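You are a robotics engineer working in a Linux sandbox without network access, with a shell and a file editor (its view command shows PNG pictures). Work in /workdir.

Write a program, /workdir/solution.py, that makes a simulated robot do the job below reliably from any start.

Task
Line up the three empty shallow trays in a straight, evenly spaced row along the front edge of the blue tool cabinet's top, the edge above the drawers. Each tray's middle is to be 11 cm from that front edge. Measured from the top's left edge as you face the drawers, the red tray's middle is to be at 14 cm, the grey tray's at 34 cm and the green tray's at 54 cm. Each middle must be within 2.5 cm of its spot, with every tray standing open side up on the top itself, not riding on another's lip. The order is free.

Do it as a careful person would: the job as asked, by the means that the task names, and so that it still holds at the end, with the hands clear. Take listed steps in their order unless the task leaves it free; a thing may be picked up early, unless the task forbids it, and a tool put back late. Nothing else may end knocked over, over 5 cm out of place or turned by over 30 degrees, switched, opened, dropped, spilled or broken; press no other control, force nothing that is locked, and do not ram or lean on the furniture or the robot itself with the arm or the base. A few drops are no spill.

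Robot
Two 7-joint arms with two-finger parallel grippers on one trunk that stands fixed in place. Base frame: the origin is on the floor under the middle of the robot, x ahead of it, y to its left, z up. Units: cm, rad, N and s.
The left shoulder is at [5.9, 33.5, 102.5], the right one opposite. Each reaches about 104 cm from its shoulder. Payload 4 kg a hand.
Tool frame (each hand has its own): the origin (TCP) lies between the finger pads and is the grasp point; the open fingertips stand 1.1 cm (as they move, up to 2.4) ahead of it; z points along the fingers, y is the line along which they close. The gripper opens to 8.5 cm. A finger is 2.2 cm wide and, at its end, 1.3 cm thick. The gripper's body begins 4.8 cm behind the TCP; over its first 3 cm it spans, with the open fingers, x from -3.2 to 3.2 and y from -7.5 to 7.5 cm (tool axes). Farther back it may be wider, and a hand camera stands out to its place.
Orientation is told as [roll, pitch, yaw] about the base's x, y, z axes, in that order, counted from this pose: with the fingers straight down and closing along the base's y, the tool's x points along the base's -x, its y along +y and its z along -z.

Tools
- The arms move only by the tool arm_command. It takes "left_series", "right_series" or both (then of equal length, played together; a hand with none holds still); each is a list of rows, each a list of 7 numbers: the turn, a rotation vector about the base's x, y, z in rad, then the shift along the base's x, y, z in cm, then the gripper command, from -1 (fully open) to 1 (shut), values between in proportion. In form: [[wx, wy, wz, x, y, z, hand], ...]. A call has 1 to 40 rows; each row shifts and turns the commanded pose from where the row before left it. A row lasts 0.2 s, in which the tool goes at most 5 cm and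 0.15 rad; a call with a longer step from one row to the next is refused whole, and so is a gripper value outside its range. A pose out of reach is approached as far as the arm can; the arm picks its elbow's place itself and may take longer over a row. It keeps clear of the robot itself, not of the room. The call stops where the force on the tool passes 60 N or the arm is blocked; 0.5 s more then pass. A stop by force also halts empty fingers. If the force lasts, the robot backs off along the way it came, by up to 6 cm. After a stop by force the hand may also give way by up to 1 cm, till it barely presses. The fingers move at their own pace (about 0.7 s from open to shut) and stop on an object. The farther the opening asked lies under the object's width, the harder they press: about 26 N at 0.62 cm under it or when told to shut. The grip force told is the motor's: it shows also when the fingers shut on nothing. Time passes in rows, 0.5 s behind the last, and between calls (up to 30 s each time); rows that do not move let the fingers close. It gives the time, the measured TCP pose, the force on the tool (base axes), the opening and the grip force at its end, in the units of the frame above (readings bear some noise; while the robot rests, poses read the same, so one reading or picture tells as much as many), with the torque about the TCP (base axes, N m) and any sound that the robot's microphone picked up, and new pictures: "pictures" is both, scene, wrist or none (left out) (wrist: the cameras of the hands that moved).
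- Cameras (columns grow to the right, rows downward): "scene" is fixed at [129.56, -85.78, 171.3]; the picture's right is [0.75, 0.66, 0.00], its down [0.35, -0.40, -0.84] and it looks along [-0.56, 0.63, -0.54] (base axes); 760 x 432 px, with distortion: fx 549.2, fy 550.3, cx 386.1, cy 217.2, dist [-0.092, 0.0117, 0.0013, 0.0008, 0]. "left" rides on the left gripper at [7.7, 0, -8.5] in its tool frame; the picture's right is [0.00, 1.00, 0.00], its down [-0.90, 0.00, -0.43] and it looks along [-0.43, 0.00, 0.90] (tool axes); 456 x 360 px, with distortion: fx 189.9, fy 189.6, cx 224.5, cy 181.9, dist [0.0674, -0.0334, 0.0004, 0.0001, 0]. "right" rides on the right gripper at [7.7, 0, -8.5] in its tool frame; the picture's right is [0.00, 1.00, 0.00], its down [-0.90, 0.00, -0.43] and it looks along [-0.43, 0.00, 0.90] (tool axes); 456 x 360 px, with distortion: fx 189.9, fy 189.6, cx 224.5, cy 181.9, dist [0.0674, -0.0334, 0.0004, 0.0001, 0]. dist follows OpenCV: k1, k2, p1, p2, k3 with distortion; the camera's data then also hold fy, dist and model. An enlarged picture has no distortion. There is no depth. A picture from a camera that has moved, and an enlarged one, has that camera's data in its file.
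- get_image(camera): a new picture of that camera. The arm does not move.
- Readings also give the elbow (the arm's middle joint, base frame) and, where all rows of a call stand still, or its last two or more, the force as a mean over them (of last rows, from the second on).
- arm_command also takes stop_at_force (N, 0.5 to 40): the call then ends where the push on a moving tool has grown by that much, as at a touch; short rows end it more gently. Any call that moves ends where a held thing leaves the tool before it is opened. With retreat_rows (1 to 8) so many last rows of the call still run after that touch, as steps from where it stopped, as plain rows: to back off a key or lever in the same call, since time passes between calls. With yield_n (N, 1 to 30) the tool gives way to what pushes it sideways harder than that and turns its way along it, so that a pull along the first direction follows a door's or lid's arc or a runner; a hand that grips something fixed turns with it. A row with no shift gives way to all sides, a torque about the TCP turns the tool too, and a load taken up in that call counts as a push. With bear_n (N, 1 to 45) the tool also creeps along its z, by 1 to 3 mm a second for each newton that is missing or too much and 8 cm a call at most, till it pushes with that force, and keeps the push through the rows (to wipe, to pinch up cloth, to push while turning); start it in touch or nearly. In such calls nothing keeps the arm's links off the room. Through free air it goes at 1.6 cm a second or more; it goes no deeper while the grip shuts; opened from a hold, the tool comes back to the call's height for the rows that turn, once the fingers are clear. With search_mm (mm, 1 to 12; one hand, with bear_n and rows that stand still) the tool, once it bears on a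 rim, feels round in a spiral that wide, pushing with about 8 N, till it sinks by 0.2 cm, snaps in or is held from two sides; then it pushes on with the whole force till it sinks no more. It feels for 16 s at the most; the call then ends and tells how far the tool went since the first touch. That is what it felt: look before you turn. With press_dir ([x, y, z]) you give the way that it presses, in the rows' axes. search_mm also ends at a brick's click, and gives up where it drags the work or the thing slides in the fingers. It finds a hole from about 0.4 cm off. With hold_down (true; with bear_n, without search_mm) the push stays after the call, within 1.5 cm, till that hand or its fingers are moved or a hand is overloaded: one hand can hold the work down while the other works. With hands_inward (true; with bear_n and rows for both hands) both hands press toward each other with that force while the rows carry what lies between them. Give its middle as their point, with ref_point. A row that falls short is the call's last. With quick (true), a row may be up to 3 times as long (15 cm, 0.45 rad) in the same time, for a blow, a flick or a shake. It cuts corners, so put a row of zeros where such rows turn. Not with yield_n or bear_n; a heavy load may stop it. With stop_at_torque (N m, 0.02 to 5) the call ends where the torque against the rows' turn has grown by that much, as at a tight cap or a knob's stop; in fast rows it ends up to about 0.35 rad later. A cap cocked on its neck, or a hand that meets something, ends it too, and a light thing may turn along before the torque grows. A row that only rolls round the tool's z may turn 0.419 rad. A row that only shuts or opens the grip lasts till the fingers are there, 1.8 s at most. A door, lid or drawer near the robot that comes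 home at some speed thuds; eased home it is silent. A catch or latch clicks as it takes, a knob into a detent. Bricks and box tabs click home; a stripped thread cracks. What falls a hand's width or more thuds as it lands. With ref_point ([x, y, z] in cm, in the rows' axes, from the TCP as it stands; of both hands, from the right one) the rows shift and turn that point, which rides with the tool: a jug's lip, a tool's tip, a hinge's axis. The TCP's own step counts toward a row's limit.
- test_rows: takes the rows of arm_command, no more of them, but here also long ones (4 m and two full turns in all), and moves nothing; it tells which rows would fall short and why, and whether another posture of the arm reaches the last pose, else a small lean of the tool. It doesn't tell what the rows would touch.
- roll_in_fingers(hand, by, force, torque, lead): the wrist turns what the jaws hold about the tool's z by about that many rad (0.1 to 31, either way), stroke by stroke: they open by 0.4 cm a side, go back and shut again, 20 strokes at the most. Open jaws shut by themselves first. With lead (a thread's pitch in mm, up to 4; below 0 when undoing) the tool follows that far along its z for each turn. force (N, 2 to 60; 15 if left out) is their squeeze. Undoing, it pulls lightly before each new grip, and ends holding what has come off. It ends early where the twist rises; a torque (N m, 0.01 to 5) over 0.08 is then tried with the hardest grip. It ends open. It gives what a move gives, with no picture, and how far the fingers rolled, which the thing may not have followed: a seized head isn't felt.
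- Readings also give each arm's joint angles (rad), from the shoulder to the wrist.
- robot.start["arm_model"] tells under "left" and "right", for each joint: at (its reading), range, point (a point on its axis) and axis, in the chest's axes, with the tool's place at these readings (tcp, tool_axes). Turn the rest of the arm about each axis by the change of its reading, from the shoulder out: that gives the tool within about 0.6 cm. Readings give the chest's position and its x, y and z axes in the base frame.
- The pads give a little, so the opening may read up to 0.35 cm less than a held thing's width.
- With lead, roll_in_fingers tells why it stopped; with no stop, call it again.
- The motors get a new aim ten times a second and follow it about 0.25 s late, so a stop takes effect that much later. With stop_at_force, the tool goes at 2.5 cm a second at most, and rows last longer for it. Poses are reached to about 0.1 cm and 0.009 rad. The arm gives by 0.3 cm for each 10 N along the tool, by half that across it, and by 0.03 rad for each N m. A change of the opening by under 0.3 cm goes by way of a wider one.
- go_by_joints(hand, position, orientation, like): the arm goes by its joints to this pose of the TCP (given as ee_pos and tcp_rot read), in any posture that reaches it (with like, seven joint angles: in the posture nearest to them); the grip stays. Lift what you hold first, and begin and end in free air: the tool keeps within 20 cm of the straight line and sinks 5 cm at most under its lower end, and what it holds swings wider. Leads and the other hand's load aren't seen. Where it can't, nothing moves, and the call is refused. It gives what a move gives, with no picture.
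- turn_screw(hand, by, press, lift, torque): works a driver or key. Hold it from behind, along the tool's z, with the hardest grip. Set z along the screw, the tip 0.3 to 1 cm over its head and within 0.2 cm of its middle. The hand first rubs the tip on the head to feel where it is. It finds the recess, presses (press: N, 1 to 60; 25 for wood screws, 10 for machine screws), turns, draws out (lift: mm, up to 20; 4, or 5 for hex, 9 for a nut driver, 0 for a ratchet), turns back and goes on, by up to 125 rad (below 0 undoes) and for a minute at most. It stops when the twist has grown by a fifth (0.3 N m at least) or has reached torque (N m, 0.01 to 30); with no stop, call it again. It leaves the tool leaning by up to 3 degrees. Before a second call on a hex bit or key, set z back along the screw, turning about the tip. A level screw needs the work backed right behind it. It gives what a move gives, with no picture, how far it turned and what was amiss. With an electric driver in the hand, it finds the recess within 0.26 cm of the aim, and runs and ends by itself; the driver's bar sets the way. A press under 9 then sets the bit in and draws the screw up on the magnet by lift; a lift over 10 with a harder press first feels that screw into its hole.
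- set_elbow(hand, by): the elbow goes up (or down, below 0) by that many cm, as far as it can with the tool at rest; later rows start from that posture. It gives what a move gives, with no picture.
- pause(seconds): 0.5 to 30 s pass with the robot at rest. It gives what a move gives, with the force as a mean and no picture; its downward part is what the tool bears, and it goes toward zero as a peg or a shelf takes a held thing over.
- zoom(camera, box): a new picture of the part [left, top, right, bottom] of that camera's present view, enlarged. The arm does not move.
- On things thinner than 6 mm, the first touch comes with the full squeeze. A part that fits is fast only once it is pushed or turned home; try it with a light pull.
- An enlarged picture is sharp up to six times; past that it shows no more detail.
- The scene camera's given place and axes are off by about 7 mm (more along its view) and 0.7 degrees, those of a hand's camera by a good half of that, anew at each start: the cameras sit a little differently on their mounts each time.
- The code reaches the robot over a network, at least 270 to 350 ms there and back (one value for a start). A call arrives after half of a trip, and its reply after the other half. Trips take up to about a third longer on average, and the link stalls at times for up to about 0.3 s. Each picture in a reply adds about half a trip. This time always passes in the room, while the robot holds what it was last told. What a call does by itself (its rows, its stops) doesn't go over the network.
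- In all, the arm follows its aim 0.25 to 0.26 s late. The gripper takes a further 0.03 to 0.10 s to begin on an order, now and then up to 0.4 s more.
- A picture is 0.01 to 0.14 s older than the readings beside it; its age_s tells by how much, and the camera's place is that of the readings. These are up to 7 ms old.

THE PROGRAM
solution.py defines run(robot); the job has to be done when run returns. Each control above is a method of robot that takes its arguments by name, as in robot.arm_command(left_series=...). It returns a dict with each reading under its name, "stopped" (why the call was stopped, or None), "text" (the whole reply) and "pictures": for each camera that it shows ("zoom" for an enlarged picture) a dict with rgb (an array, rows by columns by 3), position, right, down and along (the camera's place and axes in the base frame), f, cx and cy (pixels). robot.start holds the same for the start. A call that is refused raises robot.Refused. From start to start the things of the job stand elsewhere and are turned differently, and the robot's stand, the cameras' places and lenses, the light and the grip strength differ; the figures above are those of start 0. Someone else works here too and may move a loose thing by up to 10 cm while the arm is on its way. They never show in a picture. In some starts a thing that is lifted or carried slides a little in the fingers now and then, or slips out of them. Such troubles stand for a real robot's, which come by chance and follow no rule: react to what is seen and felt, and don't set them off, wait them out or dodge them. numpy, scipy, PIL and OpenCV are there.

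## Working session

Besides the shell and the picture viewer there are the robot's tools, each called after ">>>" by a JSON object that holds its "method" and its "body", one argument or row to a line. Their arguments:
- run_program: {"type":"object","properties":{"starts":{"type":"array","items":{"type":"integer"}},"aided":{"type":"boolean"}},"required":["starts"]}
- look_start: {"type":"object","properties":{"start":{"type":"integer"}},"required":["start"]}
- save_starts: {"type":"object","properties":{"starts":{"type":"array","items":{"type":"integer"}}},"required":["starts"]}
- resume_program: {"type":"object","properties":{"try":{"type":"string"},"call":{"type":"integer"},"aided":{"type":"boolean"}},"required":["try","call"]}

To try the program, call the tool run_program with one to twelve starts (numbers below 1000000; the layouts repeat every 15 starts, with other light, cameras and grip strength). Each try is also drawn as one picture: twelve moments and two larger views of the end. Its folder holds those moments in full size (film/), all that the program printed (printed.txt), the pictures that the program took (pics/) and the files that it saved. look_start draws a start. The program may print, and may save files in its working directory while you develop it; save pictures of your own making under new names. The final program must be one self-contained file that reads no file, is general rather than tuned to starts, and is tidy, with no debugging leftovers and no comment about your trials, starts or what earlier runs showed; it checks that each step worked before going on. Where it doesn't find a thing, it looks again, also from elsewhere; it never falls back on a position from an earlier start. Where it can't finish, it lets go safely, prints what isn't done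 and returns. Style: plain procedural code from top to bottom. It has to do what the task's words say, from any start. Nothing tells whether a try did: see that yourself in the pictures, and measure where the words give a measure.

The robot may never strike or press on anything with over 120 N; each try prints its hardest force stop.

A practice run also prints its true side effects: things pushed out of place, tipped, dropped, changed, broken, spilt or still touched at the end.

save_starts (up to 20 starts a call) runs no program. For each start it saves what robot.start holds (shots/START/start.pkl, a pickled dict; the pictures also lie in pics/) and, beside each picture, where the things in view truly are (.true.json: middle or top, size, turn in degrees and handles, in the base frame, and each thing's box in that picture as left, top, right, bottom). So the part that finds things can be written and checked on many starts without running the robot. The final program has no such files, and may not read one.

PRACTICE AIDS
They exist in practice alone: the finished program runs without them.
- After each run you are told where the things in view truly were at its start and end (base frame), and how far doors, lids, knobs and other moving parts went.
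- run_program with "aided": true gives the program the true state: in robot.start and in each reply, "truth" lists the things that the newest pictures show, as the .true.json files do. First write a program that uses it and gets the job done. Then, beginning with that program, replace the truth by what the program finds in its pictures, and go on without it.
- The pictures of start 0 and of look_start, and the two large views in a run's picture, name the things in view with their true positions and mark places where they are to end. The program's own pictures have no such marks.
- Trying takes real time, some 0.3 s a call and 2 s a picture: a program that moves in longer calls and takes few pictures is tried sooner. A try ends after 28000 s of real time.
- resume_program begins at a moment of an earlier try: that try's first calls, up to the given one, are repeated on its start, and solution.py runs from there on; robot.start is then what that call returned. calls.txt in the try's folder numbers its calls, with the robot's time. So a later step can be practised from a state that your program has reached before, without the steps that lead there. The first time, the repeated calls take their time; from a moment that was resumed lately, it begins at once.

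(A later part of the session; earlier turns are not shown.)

View /workdir/runs/004_start5/film.png

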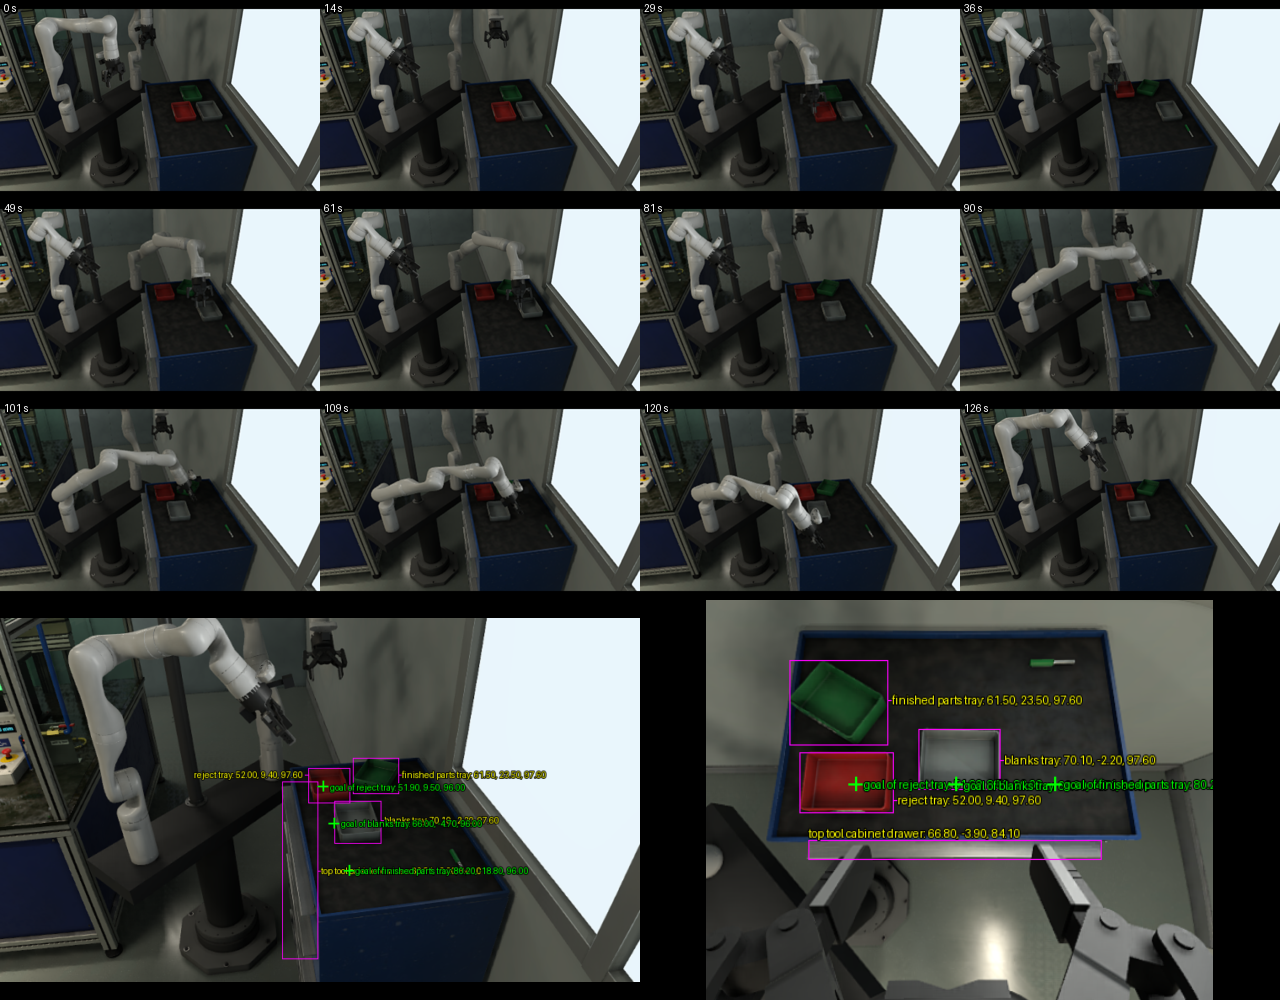

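```bash
cd /workdir; cat > /tmp/mont.py <<'E'
import sys
from PIL import Image, ImageDraw
out=sys.argv[1]; cols=int(sys.argv[2]); fs=sys.argv[3:]
ims=[Image.open(f).convert('RGB') for f in fs]
w=max(i.width for i in ims);h=max(i.height for i in ims)
M=Image.new('RGB',(w*cols,h*((len(ims)+cols-1)//cols)))
for k,(i,f) in enumerate(zip(ims,fs)):
    ImageDraw.Draw(i).text((3,3),'/'.join(f.split('/')[-3:]),fill=(255,255,0)); M.paste(i,((k%cols)*w,(k//cols)*h))
M.save(out)
E
P=runs/004_start5/pics; python3 /tmp/mont.py /tmp/a.png 4 $P/002_left.png $P/003_right.png $P/008_left.png $P/009_left.png $P/010_left.png $P/018_left.png $P/020_left.png $P/025_left.png $P/026_left.png $P/035_left.png $P/037_left.png $P/045_right.png
```

```text
(no output)
```

View /tmp/a.png

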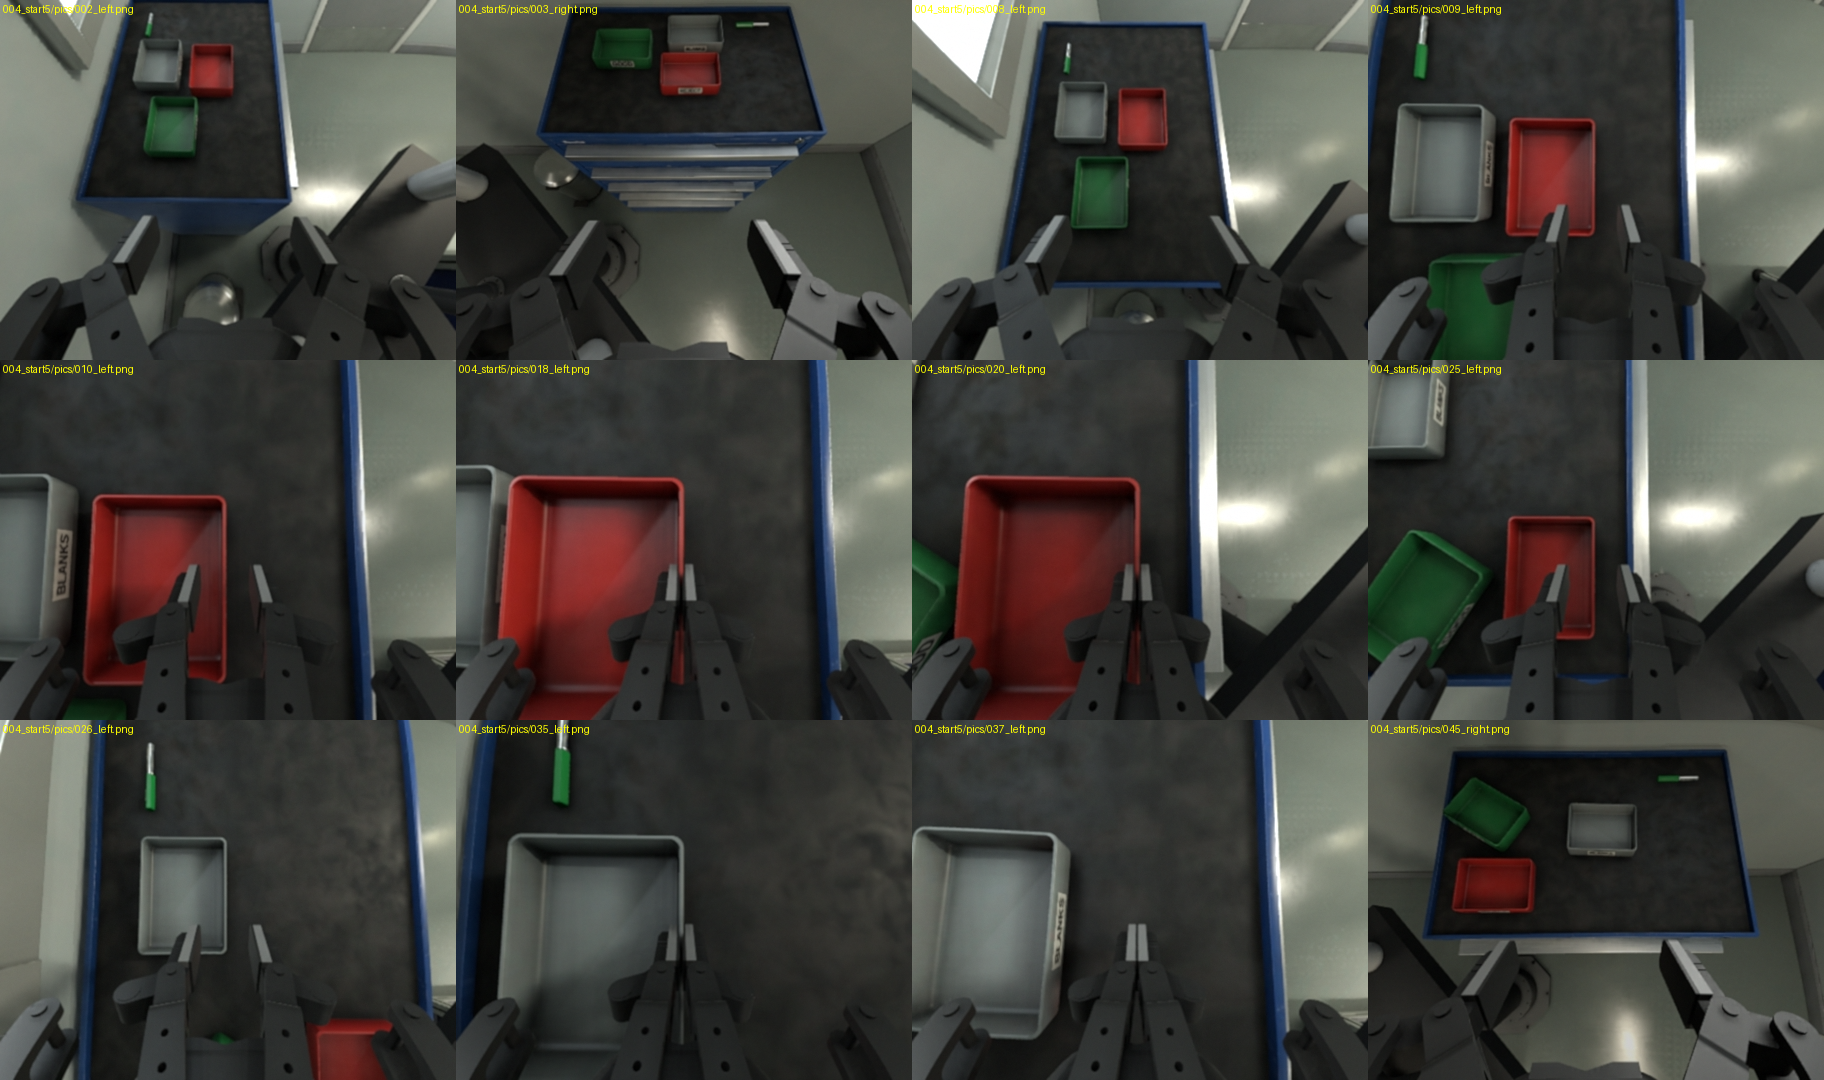

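```bash
cd /workdir; mkdir -p dev; cat > dev/t1.py <<'E'
import pickle,numpy as np,cv2
def back(p,px,z):
    K=np.array([[p['f'],0,p['cx']],[0,p['fy'],p['cy']],[0,0,1]])
    n=cv2.undistortPoints(np.array([[px]],float),K,p['dist'])[0,0]
    d=n[0]*p['right']+n[1]*p['down']+p['along']
    return p['position']+d*(z-p['position'][2])/d[2]
for s,px in [(0,(140,382)),(1,(190,266)),(3,(160,322)),(12,(188,280)),(13,(180,266)),(10,(150,332)),(14,(160,325)),(2,(183,290))]:
    p=pickle.load(open(f'shots/{s}/start.pkl','rb'))['pictures']['scene']
    print(s,back(p,px,0).round(0))
p=pickle.load(open(f'shots/0/start.pkl','rb'))['pictures']['scene']
print(back(p,(0,392),0),back(p,(212,180),0))
E
python3 dev/t1.py; P=runs/004_start5/pics; python3 /tmp/mont.py /tmp/a.png 2 runs/004_start5/film/$(ls runs/004_start5/film | sed -n 2p) runs/004_start5/film/$(ls runs/004_start5/film | sed -n 8p) runs/004_start5/film/$(ls runs/004_start5/film | sed -n 6p) runs/004_start5/film/$(ls runs/004_start5/film | sed -n 11p)
```

```text
0 [-42. -41.   0.]
1 [-39. -44.   0.]
3 [-37. -44.   0.]
12 [-34. -48.   0.]
13 [-40. -52.   0.]
10 [-36. -47.   0.]
14 [-42. -46.   0.]
2 [-48. -40.   0.]
[-79.22515118 -84.18367051   0.        ] [-164.8805453    75.80305391    0.        ]
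```

View /tmp/a.png

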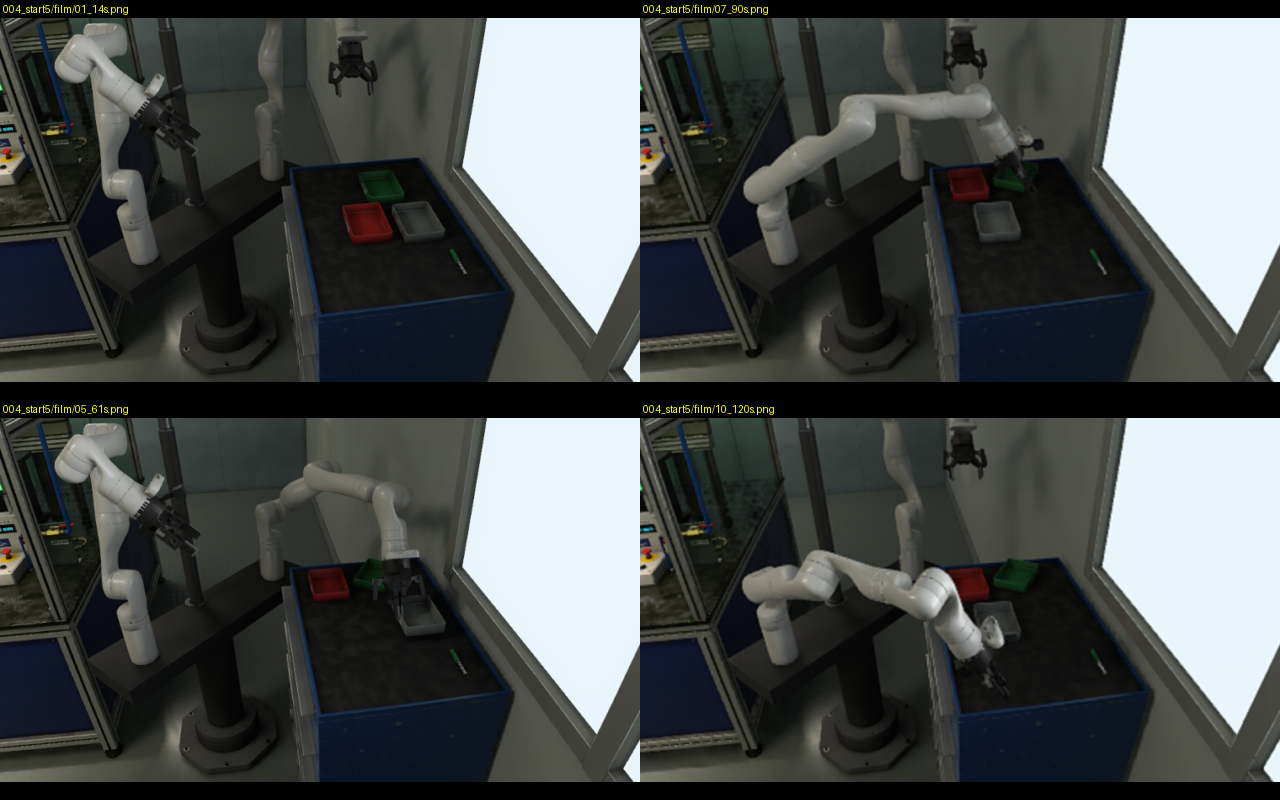

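```bash
cd /workdir; cat > solution.py <<'E'
import pickle
import numpy as np
from scipy.spatial.transform import Rotation as Rot

DOWN = np.diag([-1.0, 1.0, -1.0])
S = {}
LOG = []

def pose(hand):
    r = S['r']
    return np.array(r[hand + '_ee_pos']), Rot.from_euler('xyz', r[hand + '_tcp_rot']).as_matrix() @ DOWN

def tool(heading, lean):
    h = np.array([np.cos(heading), np.sin(heading), 0])
    z = h * np.sin(lean) + np.array([0, 0, -np.cos(lean)])
    x = h * np.cos(lean) + np.array([0, 0, np.sin(lean)])
    return np.column_stack([x, np.cross(z, x), z])

def go(robot, tag, goals, grip, **kw):
    D = {}
    n = 1
    for hand, (p, R) in goals.items():
        p0, R0 = pose(hand)
        w = Rot.from_matrix(R @ R0.T).as_rotvec(); d = np.array(p) - p0
        D[hand] = w, d
        n = int(max(np.ceil(np.linalg.norm(d) / 3), np.ceil(np.linalg.norm(w) / 0.13), n))
    r = robot.arm_command(**{h + '_series': [[*map(float, w / n), *map(float, d / n), grip]] * n for h, (w, d) in D.items()}, **kw)
    S['r'] = r
    LOG.append((tag, r))
    print(tag, r['stopped'], {k: v for k, v in r.items() if 'elbow' in k or 'reach' in k or 'joint a' in k})

def run(robot):
    S['r'] = robot.start
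    LOG.append(('start', robot.start))
    T = {t['name']: t for t in robot.start['truth']}
    c = np.array(T['tool cabinet top']['top']); a = np.radians(T['tool cabinet top']['yaw'])
    u = np.array([np.cos(a), np.sin(a), 0]); v = np.array([-u[1], u[0], 0]); z = np.array([0, 0, 1.0])
    look = {'left': (c - 43 * u - 5 * v + 32 * z, tool(a, 0.82)), 'right': (c + 3 * u - 33 * v + 31 * z, tool(a + np.pi / 2, 0.77))}
    go(robot, 'lookout', look, -1, pictures='both')
    for name, hand in (('reject tray', 'left'), ('blanks tray', 'left'), ('finished parts tray', 'right'), ('blanks tray', 'right')):
        p = np.array(T[name]['centre']); p[2] = c[2]
        off = -5.35 * v - 4 * u if hand == 'left' else -7.35 * u - 3 * v
        R = tool(a, 0.6) if hand == 'left' else tool(a + np.pi / 2, 0.65)
        if name.startswith('fin'):
            go(robot, 'back', {'left': look['left']}, -1)
        go(robot, 'hover ' + name, {hand: (p + off + 11 * z, R)}, 0.25, pictures='wrist')
    go(robot, 'back', {'right': look['right']}, -1)
    pickle.dump([(t, dict(r)) for t, r in LOG], open('log.pkl', 'wb'))
E
```

```text
(no output)
```

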